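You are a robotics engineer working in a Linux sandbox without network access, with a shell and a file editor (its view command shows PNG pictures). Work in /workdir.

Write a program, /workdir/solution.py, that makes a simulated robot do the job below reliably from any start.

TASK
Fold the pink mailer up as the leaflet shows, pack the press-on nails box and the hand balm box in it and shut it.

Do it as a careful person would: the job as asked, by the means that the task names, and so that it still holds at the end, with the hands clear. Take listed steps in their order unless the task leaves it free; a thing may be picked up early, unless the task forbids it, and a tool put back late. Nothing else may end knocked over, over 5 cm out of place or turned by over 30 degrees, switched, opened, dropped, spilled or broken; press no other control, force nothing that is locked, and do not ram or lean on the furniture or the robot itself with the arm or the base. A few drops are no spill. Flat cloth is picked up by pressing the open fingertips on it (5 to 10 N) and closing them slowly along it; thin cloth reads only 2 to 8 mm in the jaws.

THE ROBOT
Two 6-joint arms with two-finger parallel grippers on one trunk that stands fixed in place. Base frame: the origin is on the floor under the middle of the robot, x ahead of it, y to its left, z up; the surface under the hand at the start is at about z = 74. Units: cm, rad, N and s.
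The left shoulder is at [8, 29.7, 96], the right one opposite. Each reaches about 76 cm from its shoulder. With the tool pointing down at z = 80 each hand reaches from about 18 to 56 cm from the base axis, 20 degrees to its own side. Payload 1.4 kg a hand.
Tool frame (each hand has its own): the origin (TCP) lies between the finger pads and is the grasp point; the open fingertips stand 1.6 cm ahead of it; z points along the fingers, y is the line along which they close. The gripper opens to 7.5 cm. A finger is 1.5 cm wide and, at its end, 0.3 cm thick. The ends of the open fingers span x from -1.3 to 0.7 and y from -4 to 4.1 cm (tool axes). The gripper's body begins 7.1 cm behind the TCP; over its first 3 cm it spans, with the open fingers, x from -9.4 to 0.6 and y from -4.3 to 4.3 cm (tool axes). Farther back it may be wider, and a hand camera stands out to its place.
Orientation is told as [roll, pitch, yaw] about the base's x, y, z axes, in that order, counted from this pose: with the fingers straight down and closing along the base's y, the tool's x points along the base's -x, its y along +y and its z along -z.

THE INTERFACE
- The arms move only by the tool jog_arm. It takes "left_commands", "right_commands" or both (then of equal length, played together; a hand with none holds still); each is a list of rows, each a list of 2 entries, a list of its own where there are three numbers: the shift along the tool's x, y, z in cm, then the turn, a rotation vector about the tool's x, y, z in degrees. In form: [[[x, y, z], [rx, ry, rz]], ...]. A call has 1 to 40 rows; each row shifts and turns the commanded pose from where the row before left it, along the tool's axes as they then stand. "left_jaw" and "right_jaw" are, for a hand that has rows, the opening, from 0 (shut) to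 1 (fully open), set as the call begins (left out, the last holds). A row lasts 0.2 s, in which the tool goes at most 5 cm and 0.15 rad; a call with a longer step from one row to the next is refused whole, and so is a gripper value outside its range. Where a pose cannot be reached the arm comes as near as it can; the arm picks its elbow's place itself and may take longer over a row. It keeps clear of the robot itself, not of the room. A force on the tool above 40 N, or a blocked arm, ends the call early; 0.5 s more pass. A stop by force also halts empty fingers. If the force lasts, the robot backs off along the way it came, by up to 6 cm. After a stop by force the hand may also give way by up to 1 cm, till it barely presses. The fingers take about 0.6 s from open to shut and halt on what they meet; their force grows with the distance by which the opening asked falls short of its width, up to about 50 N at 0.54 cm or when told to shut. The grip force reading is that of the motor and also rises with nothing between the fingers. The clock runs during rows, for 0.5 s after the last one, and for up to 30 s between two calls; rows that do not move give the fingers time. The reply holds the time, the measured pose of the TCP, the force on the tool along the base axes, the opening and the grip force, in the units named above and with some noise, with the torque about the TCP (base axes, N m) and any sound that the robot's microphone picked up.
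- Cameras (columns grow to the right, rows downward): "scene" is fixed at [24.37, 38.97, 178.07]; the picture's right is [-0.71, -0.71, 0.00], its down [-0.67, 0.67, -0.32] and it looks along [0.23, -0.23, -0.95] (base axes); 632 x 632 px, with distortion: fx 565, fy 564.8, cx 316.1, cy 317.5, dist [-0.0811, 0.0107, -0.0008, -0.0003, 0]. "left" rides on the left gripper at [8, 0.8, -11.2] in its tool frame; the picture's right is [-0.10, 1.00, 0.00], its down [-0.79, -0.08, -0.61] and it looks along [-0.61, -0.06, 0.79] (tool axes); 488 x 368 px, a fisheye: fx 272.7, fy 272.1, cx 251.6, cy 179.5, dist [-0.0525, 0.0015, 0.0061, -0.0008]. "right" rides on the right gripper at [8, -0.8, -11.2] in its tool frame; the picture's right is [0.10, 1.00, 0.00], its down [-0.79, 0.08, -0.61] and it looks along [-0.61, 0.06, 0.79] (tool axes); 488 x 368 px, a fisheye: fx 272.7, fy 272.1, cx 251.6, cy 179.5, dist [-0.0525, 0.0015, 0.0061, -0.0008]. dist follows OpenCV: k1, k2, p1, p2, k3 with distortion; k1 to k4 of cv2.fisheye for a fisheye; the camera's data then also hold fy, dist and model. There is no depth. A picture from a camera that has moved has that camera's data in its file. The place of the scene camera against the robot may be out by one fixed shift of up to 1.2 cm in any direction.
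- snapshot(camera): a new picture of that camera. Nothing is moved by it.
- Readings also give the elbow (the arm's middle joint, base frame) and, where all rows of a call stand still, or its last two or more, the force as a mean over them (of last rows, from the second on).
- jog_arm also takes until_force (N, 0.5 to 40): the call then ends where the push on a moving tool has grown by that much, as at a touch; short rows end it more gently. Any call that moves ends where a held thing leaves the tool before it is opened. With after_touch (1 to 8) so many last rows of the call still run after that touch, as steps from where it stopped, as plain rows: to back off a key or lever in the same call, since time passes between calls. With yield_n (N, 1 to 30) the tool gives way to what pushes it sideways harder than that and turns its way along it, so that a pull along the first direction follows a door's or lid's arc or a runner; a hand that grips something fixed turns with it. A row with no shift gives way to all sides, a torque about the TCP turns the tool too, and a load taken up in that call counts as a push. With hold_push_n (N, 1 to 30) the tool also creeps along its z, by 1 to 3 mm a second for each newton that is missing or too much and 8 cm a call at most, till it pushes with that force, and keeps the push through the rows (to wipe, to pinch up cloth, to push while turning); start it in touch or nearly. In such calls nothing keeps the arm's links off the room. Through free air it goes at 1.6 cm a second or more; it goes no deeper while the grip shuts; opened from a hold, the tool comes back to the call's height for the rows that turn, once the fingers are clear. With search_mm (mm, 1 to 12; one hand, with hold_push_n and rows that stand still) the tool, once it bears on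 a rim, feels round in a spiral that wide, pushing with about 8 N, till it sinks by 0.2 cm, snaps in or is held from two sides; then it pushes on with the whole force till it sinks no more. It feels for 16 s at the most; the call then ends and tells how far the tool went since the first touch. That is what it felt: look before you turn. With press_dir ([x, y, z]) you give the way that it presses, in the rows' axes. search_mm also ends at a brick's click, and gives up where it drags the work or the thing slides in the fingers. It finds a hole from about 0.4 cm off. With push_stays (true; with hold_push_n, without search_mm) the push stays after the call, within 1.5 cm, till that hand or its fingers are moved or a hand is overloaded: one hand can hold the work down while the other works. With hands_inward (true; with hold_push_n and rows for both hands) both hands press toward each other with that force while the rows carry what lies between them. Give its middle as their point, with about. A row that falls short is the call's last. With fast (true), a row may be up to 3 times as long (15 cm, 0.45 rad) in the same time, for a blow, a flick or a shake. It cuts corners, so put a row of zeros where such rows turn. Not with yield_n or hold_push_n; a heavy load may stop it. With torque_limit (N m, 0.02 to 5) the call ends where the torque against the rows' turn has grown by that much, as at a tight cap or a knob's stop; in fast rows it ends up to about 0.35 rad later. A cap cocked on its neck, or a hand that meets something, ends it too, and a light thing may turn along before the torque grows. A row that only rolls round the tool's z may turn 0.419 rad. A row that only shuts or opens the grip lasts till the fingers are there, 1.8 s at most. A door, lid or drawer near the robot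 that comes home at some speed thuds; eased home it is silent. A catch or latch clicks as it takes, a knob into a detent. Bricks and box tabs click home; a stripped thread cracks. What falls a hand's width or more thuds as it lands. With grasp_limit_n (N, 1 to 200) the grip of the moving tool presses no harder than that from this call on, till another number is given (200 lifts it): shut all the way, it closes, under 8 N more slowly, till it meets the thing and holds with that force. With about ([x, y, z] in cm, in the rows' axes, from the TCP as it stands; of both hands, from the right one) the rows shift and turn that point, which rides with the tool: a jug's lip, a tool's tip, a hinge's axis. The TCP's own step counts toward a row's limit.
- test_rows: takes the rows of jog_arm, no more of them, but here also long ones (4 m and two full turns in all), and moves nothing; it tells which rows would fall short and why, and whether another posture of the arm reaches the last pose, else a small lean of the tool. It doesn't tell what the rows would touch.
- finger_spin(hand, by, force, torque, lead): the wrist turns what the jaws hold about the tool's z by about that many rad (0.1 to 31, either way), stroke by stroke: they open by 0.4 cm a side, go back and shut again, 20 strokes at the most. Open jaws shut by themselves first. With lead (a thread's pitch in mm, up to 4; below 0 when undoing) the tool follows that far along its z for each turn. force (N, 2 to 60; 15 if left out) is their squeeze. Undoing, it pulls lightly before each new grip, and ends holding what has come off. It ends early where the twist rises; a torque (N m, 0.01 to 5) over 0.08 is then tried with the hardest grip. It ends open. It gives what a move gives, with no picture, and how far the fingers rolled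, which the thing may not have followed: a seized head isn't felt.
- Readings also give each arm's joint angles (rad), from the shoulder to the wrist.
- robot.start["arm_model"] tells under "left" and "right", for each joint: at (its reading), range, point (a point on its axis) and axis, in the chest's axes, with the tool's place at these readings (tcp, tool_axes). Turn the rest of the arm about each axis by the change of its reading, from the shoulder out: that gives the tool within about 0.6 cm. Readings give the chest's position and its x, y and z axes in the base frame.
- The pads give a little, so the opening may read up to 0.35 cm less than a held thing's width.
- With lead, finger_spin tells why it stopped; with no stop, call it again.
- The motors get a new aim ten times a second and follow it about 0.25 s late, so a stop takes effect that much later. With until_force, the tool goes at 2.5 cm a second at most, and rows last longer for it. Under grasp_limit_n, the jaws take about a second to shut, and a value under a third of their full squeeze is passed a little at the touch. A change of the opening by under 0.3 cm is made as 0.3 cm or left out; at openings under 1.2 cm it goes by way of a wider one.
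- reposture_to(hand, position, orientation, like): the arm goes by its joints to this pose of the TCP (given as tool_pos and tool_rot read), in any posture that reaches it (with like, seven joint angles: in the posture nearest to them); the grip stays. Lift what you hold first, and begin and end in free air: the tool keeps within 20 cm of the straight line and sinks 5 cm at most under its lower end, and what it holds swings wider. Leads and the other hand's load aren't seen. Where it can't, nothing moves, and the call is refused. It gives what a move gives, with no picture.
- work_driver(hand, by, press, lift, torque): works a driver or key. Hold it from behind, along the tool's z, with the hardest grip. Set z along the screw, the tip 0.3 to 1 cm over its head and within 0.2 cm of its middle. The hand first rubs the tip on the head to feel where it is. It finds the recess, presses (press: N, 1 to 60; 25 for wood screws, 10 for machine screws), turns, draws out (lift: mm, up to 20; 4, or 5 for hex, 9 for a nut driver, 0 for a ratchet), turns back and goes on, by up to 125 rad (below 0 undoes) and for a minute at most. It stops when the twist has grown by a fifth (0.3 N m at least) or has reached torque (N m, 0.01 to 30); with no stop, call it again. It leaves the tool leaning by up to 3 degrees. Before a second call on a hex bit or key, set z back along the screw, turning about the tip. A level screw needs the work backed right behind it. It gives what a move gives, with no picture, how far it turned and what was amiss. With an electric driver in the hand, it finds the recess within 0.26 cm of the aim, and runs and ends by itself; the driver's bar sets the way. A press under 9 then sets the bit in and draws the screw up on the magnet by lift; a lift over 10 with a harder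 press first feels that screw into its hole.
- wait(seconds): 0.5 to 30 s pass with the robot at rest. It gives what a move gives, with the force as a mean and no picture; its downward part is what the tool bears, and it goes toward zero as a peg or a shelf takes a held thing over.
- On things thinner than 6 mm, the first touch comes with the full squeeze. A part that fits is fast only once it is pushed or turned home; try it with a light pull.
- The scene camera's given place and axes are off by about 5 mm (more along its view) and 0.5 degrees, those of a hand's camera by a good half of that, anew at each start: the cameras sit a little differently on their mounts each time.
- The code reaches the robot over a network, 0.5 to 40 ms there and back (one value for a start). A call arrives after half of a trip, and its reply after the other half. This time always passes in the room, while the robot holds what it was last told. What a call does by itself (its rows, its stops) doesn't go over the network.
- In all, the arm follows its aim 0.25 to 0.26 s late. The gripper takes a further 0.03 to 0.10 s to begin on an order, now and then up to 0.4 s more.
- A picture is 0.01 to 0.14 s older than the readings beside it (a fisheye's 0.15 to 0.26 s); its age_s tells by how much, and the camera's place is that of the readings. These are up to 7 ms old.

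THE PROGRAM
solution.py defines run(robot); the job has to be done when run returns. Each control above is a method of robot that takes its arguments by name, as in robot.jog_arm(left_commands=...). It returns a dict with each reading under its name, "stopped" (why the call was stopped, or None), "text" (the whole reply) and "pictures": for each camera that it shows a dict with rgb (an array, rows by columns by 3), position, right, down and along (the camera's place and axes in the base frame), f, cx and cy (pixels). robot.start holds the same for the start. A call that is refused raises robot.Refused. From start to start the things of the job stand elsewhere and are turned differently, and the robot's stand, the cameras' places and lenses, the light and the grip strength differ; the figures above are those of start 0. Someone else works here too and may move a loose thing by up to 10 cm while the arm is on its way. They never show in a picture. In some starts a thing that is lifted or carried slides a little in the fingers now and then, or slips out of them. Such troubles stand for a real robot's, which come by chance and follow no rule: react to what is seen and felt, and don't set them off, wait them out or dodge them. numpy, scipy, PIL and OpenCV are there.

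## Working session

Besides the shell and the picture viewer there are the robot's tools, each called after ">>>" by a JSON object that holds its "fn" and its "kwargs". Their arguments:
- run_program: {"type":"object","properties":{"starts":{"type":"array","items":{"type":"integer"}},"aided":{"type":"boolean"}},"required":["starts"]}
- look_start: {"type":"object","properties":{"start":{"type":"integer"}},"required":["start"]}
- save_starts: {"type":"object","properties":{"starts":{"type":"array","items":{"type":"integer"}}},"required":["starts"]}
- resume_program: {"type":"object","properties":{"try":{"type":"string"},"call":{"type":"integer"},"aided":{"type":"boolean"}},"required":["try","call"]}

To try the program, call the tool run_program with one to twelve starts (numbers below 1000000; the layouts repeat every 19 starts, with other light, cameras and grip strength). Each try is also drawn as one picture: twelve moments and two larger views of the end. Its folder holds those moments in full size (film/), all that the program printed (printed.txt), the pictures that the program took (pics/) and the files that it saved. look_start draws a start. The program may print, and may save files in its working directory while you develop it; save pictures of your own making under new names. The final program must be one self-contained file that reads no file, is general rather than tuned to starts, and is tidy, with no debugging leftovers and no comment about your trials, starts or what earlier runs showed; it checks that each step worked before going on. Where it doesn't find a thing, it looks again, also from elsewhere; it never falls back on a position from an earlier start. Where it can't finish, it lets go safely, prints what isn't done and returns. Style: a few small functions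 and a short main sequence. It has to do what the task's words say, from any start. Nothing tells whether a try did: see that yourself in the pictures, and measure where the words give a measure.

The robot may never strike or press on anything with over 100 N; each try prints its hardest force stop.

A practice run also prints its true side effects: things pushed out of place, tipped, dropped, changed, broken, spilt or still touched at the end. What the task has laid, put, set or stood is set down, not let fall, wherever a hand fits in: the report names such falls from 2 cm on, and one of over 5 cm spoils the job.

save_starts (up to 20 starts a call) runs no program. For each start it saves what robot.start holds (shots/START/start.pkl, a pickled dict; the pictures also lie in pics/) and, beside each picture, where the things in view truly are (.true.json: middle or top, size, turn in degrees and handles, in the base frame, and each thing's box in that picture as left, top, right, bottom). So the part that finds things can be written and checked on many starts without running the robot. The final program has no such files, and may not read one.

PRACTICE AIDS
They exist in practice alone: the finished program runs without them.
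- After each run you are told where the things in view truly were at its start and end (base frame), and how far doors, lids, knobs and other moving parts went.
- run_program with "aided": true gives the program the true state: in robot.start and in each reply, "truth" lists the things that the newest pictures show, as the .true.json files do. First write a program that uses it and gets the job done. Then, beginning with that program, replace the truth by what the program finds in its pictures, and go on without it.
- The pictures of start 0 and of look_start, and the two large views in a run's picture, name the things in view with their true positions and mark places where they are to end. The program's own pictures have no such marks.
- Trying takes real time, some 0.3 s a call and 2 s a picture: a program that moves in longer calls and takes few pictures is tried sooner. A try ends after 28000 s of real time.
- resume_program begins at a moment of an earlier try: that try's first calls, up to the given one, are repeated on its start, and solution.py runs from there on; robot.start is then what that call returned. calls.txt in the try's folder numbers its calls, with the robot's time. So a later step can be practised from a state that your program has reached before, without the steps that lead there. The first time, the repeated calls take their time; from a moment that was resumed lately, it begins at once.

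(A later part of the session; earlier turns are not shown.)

```bash
cd /workdir; sed -n 1,420p solution.py
```

```text
"""Fold a die-cut mailer from its flat blank with two arms, pack two cartons in it and tuck its lid shut."""
import re
from contextlib import suppress
from itertools import cycle

import cv2
import numpy as np
from numpy.linalg import inv, norm
from scipy.ndimage import map_coordinates
from scipy.optimize import least_squares
from scipy.spatial.transform import Rotation

# ---------------------------------------------------------------- geometry

TABLE = 74.0
X, Y, Z = np.eye(3)
DOWN = np.diag([-1.0, 1.0, -1.0])


def unit(v):
    return np.asarray(v, float) / norm(v)


def cos(degrees):
    return np.cos(np.radians(degrees))


def sin(degrees):
    return np.sin(np.radians(degrees))


def turn(axis, degrees=1.0):
    return cv2.Rodrigues(np.radians(np.asarray(axis, float) * degrees))[0]


def turn_vector(R):
    return Rotation.from_matrix(R).as_rotvec(degrees=True)


def pose(R=np.eye(3), p=(0, 0, 0)):
    T = np.eye(4)
    T[:3, :3], T[:3, 3] = R, p
    return T


def flat_pose(x, y, yaw, z=TABLE):
    return pose(turn(Z, yaw), (x, y, z))


def apply(T, points):
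    return np.asarray(points, float) @ T[:3, :3].T + T[:3, 3]


def between(A, B, t):
    return pose(A[:3, :3] @ turn(turn_vector(A[:3, :3].T @ B[:3, :3]), t), A[:3, 3] * (1 - t) + B[:3, 3] * t)


def aim(fingers, camera_side):
    """Tool axes with the fingers along one direction and the camera toward another."""
    z = unit(fingers)
    y = unit(np.cross(z, camera_side))
    return np.array([np.cross(y, z), y, z]).T


def leaning(lean, bearing):
    """Tool axes that lean from the upright toward a bearing, with the camera on that side."""
    side = turn(Z, bearing) @ X
    return aim(-side * sin(lean) - Z * cos(lean), side * cos(lean) - Z * sin(lean))


# ---------------------------------------------------------------- arms

HANDS = ("left", "right")
SIDE = {"left": -1, "right": 1}
OTHER = {"left": "right", "right": "left"}
JOINT_LOW = np.degrees([-2.5, -1.536, 0.44, -1.536, 0.035, -2.059])
JOINT_HIGH = np.degrees([1.28, 2.059, 3.054, 1.536, 3.107, 2.059])
JOINT_LAG = np.array([0.25, 0.8, 0.6, 0.3, 0.28, 0.35])
JOINT_SAG = np.array([0, 0, 0.2, 0, 0, 0])
JOINT_STIFFNESS = np.array([80, 80, 80, 10, 10, 10])
UPPER_ARM, FOREARM, FOREARM_BEND = 26.4, np.hypot(24.5, 6.0), np.arctan2(6.0, 24.5)
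WRIST_TO_TCP = np.array([4.4, 0, 16.63])
FLANGE = turn(Y, 90)
TIP = np.array([0.4, 0, 1.6])
OPEN = 7.5


def shoulder(hand):
    return np.array([6, -30 * SIDE[hand], 96.0])


def forward(hand, q):
    s = SIDE[hand]
    R1 = turn(Z, s * q[0])
    R3 = R1 @ turn(Y, q[1] + q[2] - 90)
    R4 = R3 @ turn(Y, q[3])
    wrist = R1 @ [2 + UPPER_ARM * sin(q[1]), 0, UPPER_ARM * cos(q[1])] + R3 @ [24.5, 0, 6] + R4 @ [7.4, 0, 0]
    R = R4 @ turn(Z, s * (90 - q[4])) @ turn(X, s * q[5]) @ FLANGE
    return pose(R, shoulder(hand) + wrist + R @ WRIST_TO_TCP)


def inverse(hand, T):
    s = SIDE[hand]
    wrist = apply(T, -WRIST_TO_TCP) - shoulder(hand)
    yaw = np.arctan2(wrist[1], wrist[0])
    R = turn(Z, -np.degrees(yaw)) @ T[:3, :3] @ FLANGE.T
    pitch = np.arctan2(-R[0, 0], -R[2, 0]) + np.pi / 2
    swing, roll = np.arcsin(R[1, 0]), np.arctan2(-R[1, 2], R[1, 1])
    r, z = np.hypot(wrist[0], wrist[1]) - 2 - 7.4 * np.cos(pitch), wrist[2] + 7.4 * np.sin(pitch)
    elbow = np.arccos(np.clip((r * r + z * z - UPPER_ARM ** 2 - FOREARM ** 2) / (2 * UPPER_ARM * FOREARM), -1, 1))
    lift = np.arctan2(r, z) - np.arctan2(FOREARM * np.sin(elbow), UPPER_ARM + FOREARM * np.cos(elbow))
    elbow += FOREARM_BEND
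    return np.degrees([s * yaw, lift, elbow, pitch + np.pi / 2 - lift - elbow, np.pi / 2 - s * swing, s * roll])


def pushing(hand, T, force, tip=TIP):
    """The pose to aim at so that the soft arm, held up at T, pushes there with this force (N)."""
    q = inverse(hand, T)
    levers = [(apply(forward(hand, q + dq), tip) - apply(forward(hand, q - dq), tip)) / np.radians(200) for dq in np.eye(6)]
    return forward(hand, q + np.degrees(np.dot(levers, force) / JOINT_STIFFNESS))


def raised(T, height):
    return pose(p=height * Z) @ T


def landing(hand, T, force):
    """A path that comes down softly at T and then presses there."""
    return [raised(T, 1), raised(T, 0.45), T] + [pushing(hand, T, -f * Z) for f in np.linspace(0, force, int(force / 4) + 2)[1:]]


def reaching(hand, point, least=0):
    """The pose with the fingertips at a point, leaning toward the shoulder as far as the reach asks for."""
    out = (point - shoulder(hand)) * [1, 1, 0]
    lean = np.clip(2 * (norm(out) - 42), least, 45)
    axes = aim(unit(out) * sin(lean) - Z * cos(lean), -out)
    return pose(axes, point - axes @ TIP)


class Arms:
    """Moves both hands along true poses, making up for joint friction and joint offsets."""

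    def __init__(self, robot):
        self.robot, self.reply = robot, robot.start
        self.offset = {h: np.zeros(6) for h in HANDS}
        self.drive = {h: np.zeros(6) for h in HANDS}
        self.sent = {h: self.read_pose(h) for h in HANDS}
        self.goal = dict(self.sent)
        self.heard = ""

    def read_pose(self, hand):
        R = Rotation.from_euler("xyz", self.reply[hand + "_tool_rot"]).as_matrix() @ DOWN
        return pose(R, self.reply[hand + "_tool_pos"])

    def where(self, hand):
        return forward(hand, inverse(hand, self.read_pose(hand)) + self.offset[hand])

    def room(self, hand, *poses):
        """Degrees left to the nearest joint limit; below zero a pose is out of reach."""
        q = np.array([inverse(hand, T) for T in poses]) - self.offset[hand]
        return min((q - JOINT_LOW).min(), (JOINT_HIGH - q).min())

    def opening(self, hand):
        return self.reply[hand + "_gripper_width"]

    def squeeze(self, hand):
        return self.reply[hand + "_finger_force"]

    def set_offsets(self, offsets):
        for hand, offset in offsets.items():
            self.goal[hand] = forward(hand, inverse(hand, self.goal[hand]) + offset - self.offset[hand])
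            self.offset[hand] = offset

    def take(self, reply):
        self.reply = reply
        self.heard += reply["text"]

    def wait(self, seconds):
        self.take(self.robot.wait(seconds=seconds))

    def reposture(self, hand, T):
        rpy = Rotation.from_matrix(T[:3, :3] @ DOWN).as_euler("xyz")
        with suppress(self.robot.Refused):
            self.take(self.robot.reposture_to(hand=hand, position=T[:3, 3].tolist(), orientation=rpy.tolist()))
            self.sent[hand] = self.goal[hand] = T

    def command(self, hand, T):
        """The pose to ask for so that the hand, coming from its last goal, stops at T."""
        q = inverse(hand, T)
        self.drive[hand] = np.clip(self.drive[hand] + (q - inverse(hand, self.goal[hand])) / 0.3, -1, 1)
        self.goal[hand] = T
        return forward(hand, q - self.offset[hand] + JOINT_LAG * self.drive[hand] - JOINT_SAG)

    def row(self, hand, T):
        T = self.command(hand, T)
        step = inv(self.sent[hand]) @ T
        share = min(1, 4.9 / (norm(step[:3, 3]) + 1e-9), 8.5 / (norm(turn_vector(step[:3, :3])) + 1e-9))
        step = between(np.eye(4), step, share)
        self.sent[hand] = self.sent[hand] @ step
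        return [step[:3, 3].tolist(), turn_vector(step[:3, :3]).tolist()]

    def move(self, paths, speed=18.0, jaws=None, hold=0, **options):
        """Run each hand through its list of poses (cm/s); jaws gives openings in cm. False if cut short."""
        points = {}
        for hand, path in paths.items():
            points[hand] = []
            for A, B in zip([self.goal[hand]] + path, path or [self.goal[hand]]):
                step = inv(A) @ B
                n = int(max(norm(step[:3, 3]) * 5 / speed, norm(turn_vector(step[:3, :3])) / 7.5)) + 1
                points[hand] += [between(A, B, (k + 1) / n) for k in range(n)]
        count = max(map(len, points.values()), default=0) + hold
        options.update({h + "_jaw": width / 7.5 for h, width in (jaws or {}).items()})
        done = 0
        while done < count:
            rows = {h + "_commands": [self.row(h, p[min(k, len(p) - 1)]) for k in range(done, min(done + 40, count))]
                    for h, p in points.items()}
            self.take(self.robot.jog_arm(**rows, **options))
            stopped = self.reply["stopped"] or ""
            let_go = re.search(r"row (\d+).*held thing", stopped)
            done += int(let_go[1]) if let_go else 40
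            if let_go:
                points, count = {hand: points.get(hand, [self.goal[hand]]) for hand in HANDS}, max(count, done + 1)
                self.rest(HANDS)
            elif stopped or "out of reach" in self.reply["text"]:
                self.rest(HANDS if stopped else points)
                return False
        return True

    def rest(self, hands):
        """After a call that was cut short, aim the hands at where they are."""
        stopped = self.reply["stopped"]
        for hand in hands:
            if not stopped:
                self.reposture(hand, self.read_pose(hand))
            self.sent[hand], self.goal[hand] = self.read_pose(hand), self.where(hand)


# ---------------------------------------------------------------- the mailer's die cut
# Mailer axes: x to its right, y toward its lid, z up; the origin is under the middle of its floor.

CARD = 0.3
HALF_LENGTH, HALF_DEPTH, HEIGHT = 9.32, 5.65, 5.81
EAR_HINGE, EAR_LENGTH = 8.98, 5.17
RIM, INNER = 0.67, 5.6
WING_HINGE, LID, TUCK = 8.2, 11.0, 5.1
EAR_OUTLINE = [(0.35, 0), (0.35, 4.77), (0.75, EAR_LENGTH), (4.18, EAR_LENGTH), (5.47, 2.62), (5.62, 0)]
WING_OUTLINE = [(0.26, 0), (0.7, 1.3), (1.5, 2.4), (2.55, 3.3), (5, 4.8), (8.65, 4.8), (10.34, 0)]


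def die_cut():
    """Each panel's parent, hinge frame in that parent, and outline (along the hinge, away from it)."""
    def mirrored(*half):
        return np.vstack([half, np.array(half)[::-1] * [-1, 1]])

    def strip(half, depth):
        return mirrored((half, 0), (half, depth))

    def end_flap(parent, end, hinge, outline):
        return parent, flat_pose(end * hinge, 0, -90 * end, 0), np.array(outline) * [-end, 1]

    panels = {"floor": (None, flat_pose(0, 0, 0, CARD / 2), strip(HALF_LENGTH, 2 * HALF_DEPTH) - [0, HALF_DEPTH]),
              "front": ("floor", flat_pose(0, -HALF_DEPTH, 180, 0), strip(EAR_HINGE, 5.75)),
              "back": ("floor", flat_pose(0, HALF_DEPTH, 0, 0), strip(EAR_HINGE, HEIGHT)),
              "lid": ("back", flat_pose(0, HEIGHT, 0, 0), strip(WING_HINGE, LID)),
              "tuck": ("lid", flat_pose(0, LID, 0, 0), mirrored((7.7, 0), (7.7, 3.2), (7.1, 4.5), (5.8, TUCK)))}
    for side, s in SIDE.items():
        panels[side + " outer"] = "floor", flat_pose(s * HALF_LENGTH, 0, -90 * s, 0), strip(5.82, HEIGHT)
        panels[side + " rim"] = side + " outer", flat_pose(0, HEIGHT, 0, 0), strip(5.38, RIM)
        panels[side + " inner"] = side + " rim", flat_pose(0, RIM, 0, 0), mirrored((5.38, 0), (5.15, INNER))
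        panels[side + " front ear"] = end_flap("front", -s, EAR_HINGE, EAR_OUTLINE)
        panels[side + " back ear"] = end_flap("back", s, EAR_HINGE, EAR_OUTLINE)
        panels[side + " wing"] = end_flap("lid", s, WING_HINGE, WING_OUTLINE)
    return panels


PANELS = die_cut()
FLAT = dict.fromkeys(PANELS, 0.0)
PLACE = ("x", "y", "yaw")


def mailer_frame(shape):
    return flat_pose(*(shape[k] for k in PLACE))


def changed(shape, keys, amounts):
    return {**shape, **{k: shape[k] + a for k, a in zip(keys, amounts)}}


def folded(shape, fold, angle):
    """The shape with one fold at another angle; the tuck flap is square only under a shut lid."""
    return {**shape, fold: angle, **({"tuck": 90 if angle > 80 else 52} if fold == "lid" else {})}


def panel_frames(shape):
    """Where each panel is, for a shape: the mailer's x, y and yaw and the angle of each fold."""
    frames = {None: mailer_frame(shape)}
    for name, (parent, hinge, _) in PANELS.items():
        frames[name] = frames[parent] @ hinge @ pose(turn(X, shape[name]))
    return frames


def along_outline(outline):
    corners = np.c_[outline, np.zeros(len(outline))]
    return np.vstack([np.linspace(a, b, int(norm(b - a) / 0.6) + 1, endpoint=False)
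                      for a, b in zip(corners, np.roll(corners, -1, 0))])


EDGES = {name: along_outline(panel[2]) for name, panel in PANELS.items()}


def mailer_faces(shape, eye):
    """Points round the face of each panel that is turned toward the eye."""
    frames = panel_frames(shape)
    return [apply(frames[n], e + Z * CARD / 2 * np.sign((eye - frames[n][:3, 3]) @ frames[n][:3, 2])) for n, e in EDGES.items()]


# ---------------------------------------------------------------- pictures

COLOURS = {"grey": (0.03, -0.05), "wood": (0.16, -0.29), "pink": (0.3, -0.01), "red": (0.9, 0.05),
           "purple": (0.25, 0.3), "green": (-0.25, -0.18), "teal": (-0.45, 0.05), "blue": (-0.3, 0.4)}
CELL = 0.4
GRID = np.stack(np.meshgrid(np.arange(-10, 100, CELL), np.arange(-70, 80, CELL), 0), -1)[:, :, 0]


def cells(points):
    return (np.asarray(points)[..., :2] - GRID[0, 0, :2]) / CELL


def best_match(evidence, allowed, outlines_at, yaws):
    """Slide and turn a figure over the allowed cells of a map of evidence.
    Returns the share of it that is borne out, its x, y and yaw."""
    found = []
    for yaw in yaws:
        outlines = [np.round(outline[:, :2] / CELL).astype(np.int32) for outline in outlines_at(yaw)]
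        half = np.abs(np.vstack(outlines)).max()
        figure = np.zeros((2 * half + 1, 2 * half + 1), np.float32)
        for outline in outlines:
            cv2.fillPoly(figure, [outline + half], 1)
        scores = cv2.filter2D(evidence, -1, figure / figure.sum(), borderType=cv2.BORDER_CONSTANT)[allowed]
        found.append((scores.max(), *GRID[allowed][scores.argmax(), :2], yaw))
    return max(found)


def colour_masks(rgb, level):
    """Sort the pixels by hue (log red and log blue over green), allowing for the camera's colour cast."""
    hue = level[..., [0, 2]] - level[..., [1]]
    lit, known = rgb.max(2) > 45, np.array(list(COLOURS.values()), np.float32)
    for _ in range(2):
        label = np.argmin([((hue - c) ** 2).sum(2) for c in known], 0)
        casts = [np.median(hue[lit & (label == k)] - known[k], 0) for k in range(3) if (lit & (label == k)).sum() > 2000]
        hue = hue - np.sum(casts, 0) / 3
    return {name: np.where(lit, label, 0) == k for k, name in enumerate(COLOURS)}


def opened(mask, size):
    return cv2.morphologyEx(mask.astype(np.uint8), cv2.MORPH_OPEN, np.ones((size, size), np.uint8)) > 0


def distance_to(mask):
    return cv2.distanceTransform((~mask).astype(np.uint8), cv2.DIST_L2, cv2.DIST_MASK_PRECISE)


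def sample(image, pixels):
    return map_coordinates(image, [pixels[..., 1], pixels[..., 0]], output=float, order=1, mode="nearest")


def largest(mask):
    _, labels, stats, _ = cv2.connectedComponentsWithStats(mask.astype(np.uint8))
    return labels == 1 + np.argmax(np.r_[stats[1:, cv2.CC_STAT_AREA], 0])


def camera_frame(picture):
    axes = np.array([picture[k] for k in ("right", "down", "along")]).T
    return pose(Rotation.from_matrix(axes).as_matrix(), picture["position"])


class View:
    """One picture, its colours and its camera."""

    def __init__(self, picture):
        self.picture = picture
        self.frame = camera_frame(picture)
        level = np.log(cv2.GaussianBlur(picture["rgb"].astype(np.float32), (0, 0), 0.8) + 8)
        self.masks = colour_masks(picture["rgb"], level)
        self.masks["wood"] &= level[..., 0] > np.percentile(level[..., 0], 85) - 0.7
        bright = np.median(level[..., 1][self.masks["wood"] | self.masks["pink"]])
        self.masks["white"] = self.masks["grey"] & (level[..., 2] > bright - 0.05)
        self.masks["black"] = self.masks["grey"] & (level[..., 1] < bright - 1.0)
        self.gradient = np.hypot(cv2.Sobel(level[..., 1], -1, 1, 0), cv2.Sobel(level[..., 1], -1, 0, 1))

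    def pixels(self, points, frame=None):
        p, k = self.picture, self.picture["dist"]
        x, y, z = np.moveaxis(apply(inv(self.frame if frame is None else frame), points), -1, 0)
        r = np.hypot(x, y) + 1e-9
        t = np.arctan2(r, z) if p["model"] == "fisheye" else r / z
        scale = t * np.polyval([*(k if p["model"] == "fisheye" else k[:2])[::-1], 1], np.minimum(t * t, 2.5)) / r
        return np.stack([x * scale * p["f"] + p["cx"], y * scale * p["fy"] + p["cy"]], -1)

    def from_above(self, image, z=TABLE):
        """The image laid out over the cells of GRID, as if all that it shows were at height z."""
        pixels = self.pixels(GRID + z * Z).astype(np.float32)
        return cv2.remap(image.astype(np.float32), pixels, None, cv2.INTER_LINEAR)

    def draw(self, faces, frame=None, line=cv2.FILLED):
        image = np.zeros(self.picture["rgb"].shape[:2], np.uint8)
        for face in faces:
            cv2.drawContours(image, [np.round(self.pixels(face, frame)).astype(np.int32)], 0, 1, line)
        return image > 0


class Outline:
    """The border of one colour in a view, as a signed distance, and where nothing hides that border."""

    def __init__(self, view, inside, outside):
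        self.view, self.inside = view, opened(inside, 3)
        hidden = np.pad(opened(~self.inside & ~opened(outside, 3), 5)[1:-1, 1:-1], 1, constant_values=True)
        self.outside = ~self.inside & ~hidden
        self.distance = cv2.GaussianBlur(np.minimum(distance_to(self.inside), 99) - np.minimum(distance_to(self.outside), 99), (0, 0), 1)
        self.clear = distance_to(hidden)
        self.contrast = np.clip(view.gradient - 0.15, 0, 0.5) * (self.distance < 3)
```

```bash
cd /workdir; sed -n 420,860p solution.py
```

```text
        self.contrast = np.clip(view.gradient - 0.15, 0, 0.5) * (self.distance < 3)

    def visible_border(self, faces, frame):
        pixels = self.view.pixels(np.vstack(faces), frame)
        drawn = ~opened(~self.view.draw(faces, frame), 5)
        return (sample(distance_to(~drawn), pixels) < 2) & (sample(self.clear, pixels) > 3)

    def agreement(self, faces):
        """How well faces cover the colour and their edges the contrasts in it."""
        drawn, edges = self.view.draw(faces), self.view.draw(faces, line=3)
        return self.contrast[edges].sum() + (self.inside[drawn].sum() - self.outside[drawn].sum()) / 10


def card_outline(view):
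    return Outline(view, view.masks["pink"], view.masks["wood"])


def fit(outlines, scene_of, spread):
    """Fit numbers (each zero, give or take its spread) so that scene_of(numbers), a list of (faces, camera frame),
    lies on the outlines. Returns the numbers and how far each border point still misses, in pixels."""
    def misses(numbers):
        return np.concatenate([sample(o.distance, o.view.pixels(np.vstack(faces)[pick], frame))
                               for o, pick, (faces, frame) in zip(outlines, picks, scene_of(numbers))])

    spread, z = np.asarray(spread, float), np.zeros(len(spread))
    for tolerance in (12, 6, 3, 1.5, 1.5):
        picks = [o.visible_border(*seen) for o, seen in zip(outlines, scene_of(z * spread))]
        z = least_squares(lambda z: np.r_[soften(misses(z * spread), tolerance), 3 * z], z, max_nfev=8).x
    return z * spread, np.abs(misses(z * spread))


def soften(misses, tolerance):
    return np.sign(misses) * tolerance * np.sqrt(np.log1p((misses / tolerance) ** 2))


def nudged(T, numbers):
    """T turned about its own origin by three numbers and shifted by three more."""
    return pose(turn(numbers[:3]) @ T[:3, :3], T[:3, 3] + numbers[3:6])


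def fingertip_shift(view, tool):
    """How far a hand's camera sits from its given place (tool axes), judged by the open fingertips."""
    tips, seen = np.array([[0.6, -3.98, 1.6], [0.6, 3.98, 1.6]]), []
    for x, y in view.pixels(apply(tool, tips)).astype(int):
        patch = cv2.GaussianBlur(view.picture["rgb"][y - 25:y + 35, x - 35:x + 35, 0], (0, 0), 0.8)
        patch = cv2.resize(patch, None, fx=4, fy=4, interpolation=cv2.INTER_CUBIC)
        rows, columns = np.nonzero(largest(opened(patch <= np.percentile(patch, [5, 60]) @ [0.6, 0.4], 9)))
        seen.append([x - 35 + (columns[rows < rows.min() + 8].mean() - 1.5) / 4, y - 25 + (rows.min() - 1.5) / 4])
    return least_squares(lambda shift: (view.pixels(apply(tool, tips - shift)) - seen).ravel(), np.zeros(3)).x


class Eyes:
    """The three cameras, with what has been learnt about their true places."""

    def __init__(self, robot, arms):
        self.robot, self.arms = robot, arms
        self.mount = {h: inv(arms.read_pose(h)) @ camera_frame(robot.start["pictures"][h]) for h in HANDS}
        self.shift = {h: np.zeros(3) for h in HANDS}
        self.scene_error = np.zeros(6)

    def raw(self, camera):
        return View(self.robot.snapshot(camera=camera)["pictures"][camera])

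    def look(self, camera):
        view = self.raw(camera)
        if camera == "scene":
            view.frame = nudged(view.frame, self.scene_error)
        else:
            q = inverse(camera, view.frame @ inv(self.mount[camera])) + self.arms.offset[camera]
            view.frame = forward(camera, q) @ pose(p=self.shift[camera]) @ self.mount[camera]
        return view

    def sightings(self, hand, views, shape):
        """For each usable view of the flat blank: the joint readings and the hand's true pose."""
        tools = [view.frame @ inv(self.mount[hand]) for view in views]
        self.shift[hand] = np.clip(np.median(list(map(fingertip_shift, views, tools)), 0), -0.7, 0.7)
        mount, found = pose(p=self.shift[hand]) @ self.mount[hand], []
        for view, tool in zip(views, tools):
            faces = mailer_faces(shape, view.frame[:3, 3])
            error, misses = fit([card_outline(view)], lambda e: [(faces, nudged(tool, e) @ mount)], [4, 4, 4, 1.5, 1.5, 1])
            if (misses < 1.5).sum() > max(80, 0.7 * len(misses)):
                found.append((inverse(hand, tool), nudged(tool, error)))
        return found

    def calibrate(self, views, shape):
        """Learn the joint offsets and the scene camera's error from the flat blank. False if it was not seen well."""
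        seen = {hand: self.sightings(hand, views[hand], shape) for hand in views}
        if any(len(seen[hand]) < len(views[hand]) for hand in views):
            return False

        def errors(numbers):
            moved = mailer_frame(changed(shape, PLACE, numbers[:3])) @ inv(mailer_frame(shape))
            parts = [numbers[:3]]
            for hand, offset in zip(seen, numbers[3:].reshape(-1, 6)):
                parts.append(offset / [0.7, 1.2, 1.5, 3, 1.5, 4])
                for q, tool in seen[hand]:
                    miss = inv(forward(hand, q + offset)) @ moved @ tool
                    parts += [turn_vector(miss[:3, :3]) / 0.3, miss[:3, 3] / 0.1]
            return np.concatenate(parts)

        numbers = least_squares(errors, np.zeros(3 + 6 * len(seen))).x
        self.arms.set_offsets(dict(zip(seen, numbers[3:].reshape(-1, 6))))
        shape.update(changed(shape, PLACE, numbers[:3]))
        view = self.raw("scene")
        faces = mailer_faces(shape, view.frame[:3, 3])
        self.scene_error = fit([card_outline(view)], lambda e: [(faces, nudged(view.frame, e))], [0.5] * 3 + [0.8] * 3)[0]
        return True


# ---------------------------------------------------------------- the job

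CAMERAS = ("scene", "left", "right")


class Trouble(Exception):
    """A step cannot be finished."""


def insist(problem, tries, step, *arguments):
    """Repeat a step until it reports that it has worked."""
    if not any(step(*arguments) for _ in range(tries)):
        raise Trouble(problem)


def fit_mailer(outlines, shape):
    """Refine the mailer's place and the fold that tilts its lid. Returns its shape and the share of its border that fits."""
    def scene_of(numbers):
        trial = changed(shape, keys, numbers)
        return [(mailer_faces(trial, o.view.frame[:3, 3]), o.view.frame) for o in outlines]

    keys = (*PLACE, "lid" if shape["left rim"] else "back") if shape["back"] else PLACE
    numbers, misses = fit(outlines, scene_of, [1, 1, 4, 4][:len(keys)])
    return changed(shape, keys, numbers), (misses < 3).sum() / max(len(misses), 60)


def search_mailer(view, shape, turns, within):
    """Search a view for the mailer, turned by up to so many degrees. Returns its shape and how well it matches."""
    def outlines_at(yaw):
        faces = mailer_faces({**shape, "yaw": yaw}, eye)
        shadows = [eye + (face - eye) * (eye[2] - TABLE) / np.maximum(eye[2] - face[:, 2:], 1) for face in faces]
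        return [np.clip(shadow - middle, -30, 30) for shadow in shadows]

    eye, middle = view.frame[:3, 3], mailer_frame(shape)[:3, 3]
    evidence = view.from_above(view.masks["pink"] * 1.0 - view.masks["wood"])
    near = norm((GRID - middle)[..., :2], axis=2) < within
    score, *place = best_match(evidence, near, outlines_at, shape["yaw"] + np.arange(-turns, turns, 4))
    return {**shape, **dict(zip(PLACE, place))}, score


class Job:
    """The arms, the cameras and what is known about the mailer."""

    def __init__(self, robot):
        self.arms = Arms(robot)
        self.eyes = Eyes(robot, self.arms)
        self.shape = dict(FLAT, x=0, y=0, yaw=-90)
        self.spot = None
        self.filled = CARD

    def tip(self, axes, point, side=0.0):
        """The hand's pose with a fingertip (side: its place along the tool's y) at a point, all in the mailer's axes."""
        return mailer_frame(self.shape) @ pose(axes, point - axes @ (TIP + side * Y))

    def place_of(self, hand, side=0.0):
        """Where a fingertip is, in the mailer's axes."""
        return apply(inv(mailer_frame(self.shape)) @ self.arms.where(hand), TIP + side * Y)

    def push(self, hand, T, force):
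        return pushing(hand, T, turn(Z, self.shape["yaw"]) @ force)

    def go(self, hand, path, jaw=None, **options):
        return self.arms.move({hand: path}, jaws={} if jaw is None else {hand: jaw}, **options)

    def holds_card(self, hand):
        return 0.12 < self.arms.opening(hand) < 1.15

    def pinch(self, hand):
        self.go(hand, [], 0, hold=3, grasp_limit_n=200)
        return self.holds_card(hand)

    def release(self, hand, opening):
        self.go(hand, [self.arms.where(hand)])
        self.go(hand, [], opening, hold=1)

    def sweep(self, hand, stations, tip=TIP, tolerance=1.0):
        """Take a fingertip through (pose, expected force) stations, aiming farther where the card holds it back."""
        lead = np.zeros(3)
        for T, force in stations:
            for _ in range(3):
                self.go(hand, [pose(p=lead) @ pushing(hand, T, force, tip)], speed=12 if apply(T, tip)[2] > TABLE + 1.3 else 3)
                miss = apply(T, tip) - apply(self.arms.where(hand), tip)
                miss -= unit(force) * min(0, miss @ unit(force))
                lead = np.clip(lead + 0.7 * miss, (-5, -5, -1.5), (5, 5, 1.5))
                if norm(miss) < tolerance:
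                    break

    def travel(self, goals, jaws):
        """Bring hands to new poses by way of a height that clears the walls."""
        def high(hand, T):
            rise = max(0, TABLE + 10 - T[2, 3])
            return raised(T, rise) if self.arms.room(hand, raised(T, rise)) > 0 else T @ pose(p=rise / T[2, 2] * Z)

        now = {hand: self.arms.where(hand) for hand in goals}
        closing = {hand: width for hand, width in jaws.items() if width < self.arms.opening(hand)}
        self.arms.move({hand: [T, high(hand, T)] for hand, T in now.items() if T[2, 3] < TABLE + 9}, 22)
        self.arms.move({hand: [high(hand, T)] for hand, T in goals.items()}, 22, closing)
        self.arms.move({hand: [high(hand, T), T] for hand, T in goals.items()}, jaws=jaws)

    def lookout(self, hand, farther=0):
        s = SIDE[hand]
        return self.tip(leaning(32, 90 - 125 * s), ((17 + farther) * s, -5.5, 11))

    def track(self, cameras, fold=None):
        """Fit the mailer's place, and a fold if one is named, to new pictures. Returns the share of its border that fits."""
        def agreement(shape):
            return sum(o.agreement(mailer_faces(shape, o.view.frame[:3, 3])) for o in outlines)

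        outlines = [card_outline(self.eyes.look(camera)) for camera in cameras]
        fits = [fit_mailer(outlines, self.shape)]
        if fits[0][1] < 0.65 and cameras[0] == "scene":
            fits.append(fit_mailer(outlines, search_mailer(outlines[0].view, self.shape, 40, 13)[0]))
        self.shape, share = max(fits, key=lambda found: agreement(found[0]))
        for _ in range(2 if fold else 0):
            expected = self.shape[fold]
            angles = sorted(range(-51, 94 if fold == "lid" else 121, 3), key=lambda a: abs(a - expected))
            self.shape, share = fit_mailer(outlines, max((folded(self.shape, fold, a) for a in angles), key=agreement))
            if abs(self.shape[fold] - expected) < 7:
                break
        return share

    def watch(self, hand, fold=None):
        self.travel({hand: self.lookout(hand, 6)}, {hand: OPEN})
        self.track(["scene", hand], fold)

    def inspect(self, fold=None):
        self.travel({hand: self.lookout(hand) for hand in HANDS}, dict.fromkeys(HANDS, OPEN))
        self.track(CAMERAS, fold)


# ---------------------------------------------------------------- setting out

def clear_view(job):
    for hand, yaw, point in (("left", 80, (10, 56, 100)), ("right", -45, (22, -50, 100))):
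        job.arms.reposture(hand, pose(turn(Z, yaw) @ DOWN, point))


def find_blank(job):
    """Look for the flat blank with the scene camera, then with the arms out of its way, then with each hand's camera."""
    for camera in ("scene", *CAMERAS * 2):
        if camera in HANDS:
            job.go(camera, [pose(leaning(10, 180), (30, -18 * SIDE[camera], 102))], OPEN, hold=2)
        view = job.eyes.look(camera)
        shape, score = search_mailer(view, {**job.shape, "yaw": -90}, 180, 70)
        if score > 0.5:
            job.shape = fit_mailer([card_outline(view)], shape)[0]
            return
        clear_view(job)
    raise Trouble("the mailer was not found")


def free_room(job):
    """A map of how far it is to the nearest thing other than the blank (cm); below zero inside one.
    The first picture shows the table where the arms hide it now."""
    view, first = job.eyes.look("scene"), View(job.arms.robot.start["pictures"]["scene"])
    bare = view.masks["wood"] | first.masks["wood"] | (distance_to(view.draw(mailer_faces(job.shape, 200 * Z))) < 6)
    taken = opened(view.from_above(~bare) > 0.5, 4) & (GRID[..., 0] > 28)
    return (distance_to(taken) - distance_to(~taken)) * CELL


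def work_spot(job):
    """The place for the blank that suits the arms best and leaves room round it, first for fingertips, then for a wrist."""
    def cost(spot):
        lack = np.maximum(0, 1.6 - sample(room, cells(apply(flat_pose(*spot), points))))
        return norm((np.array(spot) - (37, 11, -87)) * (6, 1, 1)) + 5 * lack[:2].max() + 30 * (lack[2:6].max() + lack[6:].max())

    room, wrist, fingertips = free_room(job), [(-31, 0, 0), (-31, 8, 0)], [(25, -2, 0), (25, 2, 0), (17.5, 9, 0), (17.5, 12, 0)]
    points = np.vstack([wrist, fingertips, *mailer_faces(dict(FLAT, x=0, y=0, yaw=0), 200 * Z)])
    return min(((x, y, yaw) for x in range(35, 38) for y in range(4, 25) for yaw in range(-93, -80, 3)), key=cost)


def drag_blank(job):
    """Slide the blank toward the work spot under a pressed fingertip of each hand."""
    paths, places = {}, [between(mailer_frame(job.shape), flat_pose(*job.spot), t) for t in np.linspace(0, 1, 12)]
    for hand, point in (("left", (-5, 9, CARD)), ("right", (15, 3.5, CARD))):
        way = [reaching(hand, apply(place, point)) for place in places]
        pull = (way[-1] - way[0])[:3, 3]
        pressed = [pushing(hand, T, pull * min(4, k + 1) / max(norm(pull), 1) - 7 * Z) for k, T in enumerate(way)]
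        paths[hand] = [raised(way[0], 4)] + landing(hand, way[0], 7) + pressed + [pressed[-1], way[-1], raised(way[-1], 7)]
    job.arms.move({hand: path[:1] for hand, path in paths.items()}, jaws=dict.fromkeys(HANDS, 0))
    job.arms.move(paths)


def settle_blank(job, tolerance):
    for _ in range(6):
        if norm((np.array([job.shape[key] for key in PLACE]) - job.spot) * (1, 0.5, 0.3)) < tolerance:
            return
        drag_blank(job)
        find_blank(job)


def calibrate(job):
    """Look at the flat blank from the kinds of pose in which the hands will work. True if it was seen well."""
    settle_blank(job, 1)
    middle = flat_pose(np.clip(job.shape["x"], 32, 38), job.shape["y"], -90)
    flips = {hand: np.array([s, 1, 1]) for hand, s in SIDE.items()}
    views = {hand: [] for hand in HANDS}
    for fingers, camera, point in (((-0.5, 0.1, -1), (1, -0.4, 0), (9, -3, 10)),
                                   ((-0.6, 0.1, -1), (0, -1, 0), (12, 5, 9)),
                                   ((-0.1, 0.35, -1), (0, -1, 0), (11, 1, 10))):
        paths = {hand: [middle @ pose(aim(f * fingers, f * camera), f * point)] for hand, f in flips.items()}
        job.arms.move(paths, speed=24, jaws=dict.fromkeys(HANDS, OPEN), hold=1)
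        for hand in HANDS:
            views[hand].append(job.eyes.raw(hand))
    if job.eyes.calibrate(views, job.shape):
        return True
    clear_view(job)
    find_blank(job)
    return False


def set_out_blank(job):
    clear_view(job)
    find_blank(job)
    job.spot = work_spot(job)
    insist("the hands' cameras could not make out the mailer", 3, calibrate, job)


# ---------------------------------------------------------------- folding

FREE_EDGES = {"front": ((-2.9, -11.4, 0), -X),
              **{f"{side} {panel}": ((s * x, y, 0), -Y) for side, s in SIDE.items()
                 for panel, x, y in (("inner", 21.4, 0), ("outer", 21.4, 0), ("back ear", 14.15, 8.2))}}


class Crease:
    """Poses of an open hand that straddles a crease, given by where its outer fingertip is."""

    def __init__(self, job, panel, lean, back, opening):
        point, camera = FREE_EDGES[panel]
        self.panel, self.lean, self.back, self.opening = panel, lean, back, opening
        self.frame = panel_frames({**job.shape, panel: 0})[panel]
        inward = inv(self.frame) @ mailer_frame(job.shape)
        self.camera = X * np.sign(inward[0, :3] @ camera)
        self.along, self.length, _ = apply(inward, point)
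        self.finger = TIP - self.camera[0] * opening / 2 * Y

    def at(self, angle, radius):
        lean = np.interp(angle, (10, 80), np.broadcast_to(self.lean, 2))
        axes = turn(X, -self.back) @ aim(-Z * cos(lean) - self.camera * sin(lean), self.camera)
        return self.frame @ pose(axes, turn(X, angle) @ [self.along, radius, -CARD / 2] - axes @ self.finger)

    def way(self, angle):
        return self.frame[:3, :3] @ turn(X, angle) @ Z

    def swung(self, T, angle):
        return self.frame @ pose(turn(X, angle)) @ inv(self.frame) @ T


def nip_edge(job, panel, tilts):
    """Pinch a flat panel between its edge and the card behind its crease and tip it up, so that a gap stays under its edge."""
    def room(choice):
        crease = Crease(job, panel, choice[1], tilt, OPEN)
        return min(8, job.arms.room(choice[0], *(crease.swung(crease.at(0, crease.length), a) for a in (0, 42))))

    def tip_up(angles, grip):
        path = [pushing(hand, crease.swung(start, a), -16 * Z, crease.finger * [1, -min(a / 8, 0.8), 1]) for a in angles]
        return job.go(hand, path, 0, grasp_limit_n=grip)

    across, tilt = FREE_EDGES[panel][0][0], next(tilts) + (panel == "front")
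    hand, lean = max([(h, lean) for h in HANDS[::-1 if across > 0 else 1] for lean in (10, 18, 26)], key=room)
    crease, other = Crease(job, panel, lean, tilt, OPEN), OTHER[hand]
    aside = job.lookout(other, 0 if SIDE[hand] * across > -5 else 16)
    job.travel({hand: raised(crease.at(0, crease.length + 0.4), 2.5), other: aside}, {hand: OPEN})
    job.arms.wait(0.5)
    if job.track([hand]) > 0.35:
        crease = Crease(job, panel, lean, tilt, OPEN)
        start = crease.at(0, crease.length + 0.4)
        job.go(hand, [raised(start, 2.5)] * 2 + landing(hand, start, 16))
        tipped = tip_up((0.3, 0.6, 0.9, 1.2, 5, 8), 7.9) and tip_up((13, 19, 25, 32, 39, 39.5, 40), 12)
        held = tipped and job.arms.opening(hand) > (3 if panel == "front" else crease.length - 0.9)
        job.go(hand, [crease.swung(start, 38)] * 2 + [raised(crease.swung(start, 25), 4)], OPEN, grasp_limit_n=200)
        if held:
            job.shape[panel] = 14
            return True
    job.inspect()
    settle_blank(job, 3.5)
    return False


def lift_edge(job, panel):
    insist(f"the {panel} panel would not lift", 15, nip_edge, job, panel, cycle((1.3, 1.3, 2.4, 0.3, 3.3)))


def pin(job, hand, axes, point, force, jaw=OPEN):
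    pinned = job.tip(axes, point)
    job.travel({hand: raised(pinned, 2)}, {hand: jaw})
    job.go(hand, landing(hand, pinned, force))


def fold_over(job, hand, crease, force, limit):
    """Slip a finger under a lifted panel, press the panel over to an angle and let it spring back."""
    length, first, rest = crease.length, max(0, job.shape[crease.panel] - 30), 0.62 * limit - 10
    bite = 0.8 + 0.13 * length
    job.travel({hand: crease.at(first + 80 / length, length + 1.1)}, {hand: crease.opening})
    job.go(hand, [crease.at(first + rise / length, length + beyond)
                  for rise, beyond in ((33, 0.9), (17, 0.8), (17, 0.1), (22, -bite / 3), (33, -2 * bite / 3))])
    angles = [a for a in (15, *np.linspace(35, limit, limit // 22), limit) if a > first + 10]
    job.sweep(hand, [(crease.at(a, length - bite), force * crease.way(np.clip(a - 10, 70, 150))) for a in angles], crease.finger)
    job.arms.wait(3.5)
    job.shape[crease.panel] = rest
    job.go(hand, [crease.at(a, length - bite) for a in np.linspace(limit, 0.65 * rest, 6)] + [crease.at(0.65 * rest, length + 2)])


def stands(job, panel):
    """Whether a panel that was folded over has sprung back to upright. If it still lies flat, its edge is lifted anew."""
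    job.inspect(panel)
    if job.shape[panel] < 13:
        lift_edge(job, panel)
    return job.shape[panel] > 82


def fold_front(job):
    pin(job, "right", leaning(37, 0), (7.7, 5, CARD), 19)
    fold_over(job, "left", Crease(job, "front", 30, 8, OPEN), 4.5, 164)
    job.shape.update({side + " front ear": -35 for side in HANDS})
    return stands(job, "front")


def fold_back_ear(job, hand):
    if hand == "left":
        pin(job, "right", leaning(28, -30), (5.5, 7, CARD), 9)
    else:
        pin(job, "left", leaning(12, -100), (-6, 15, CARD), 9)
    fold_over(job, hand, Crease(job, hand + " back ear", 15, 35, 4), 1, 173)
    return stands(job, hand + " back ear")


def hold_front(job, hand, along, press):
    """Pinch the standing front wall and bear down on it."""
    job.travel({hand: job.tip(leaning(32, 90 - 90 * SIDE[hand]), (along * SIDE[hand], -HALF_DEPTH, 3.5))}, {hand: 3.5})
    if job.pinch(hand):
```

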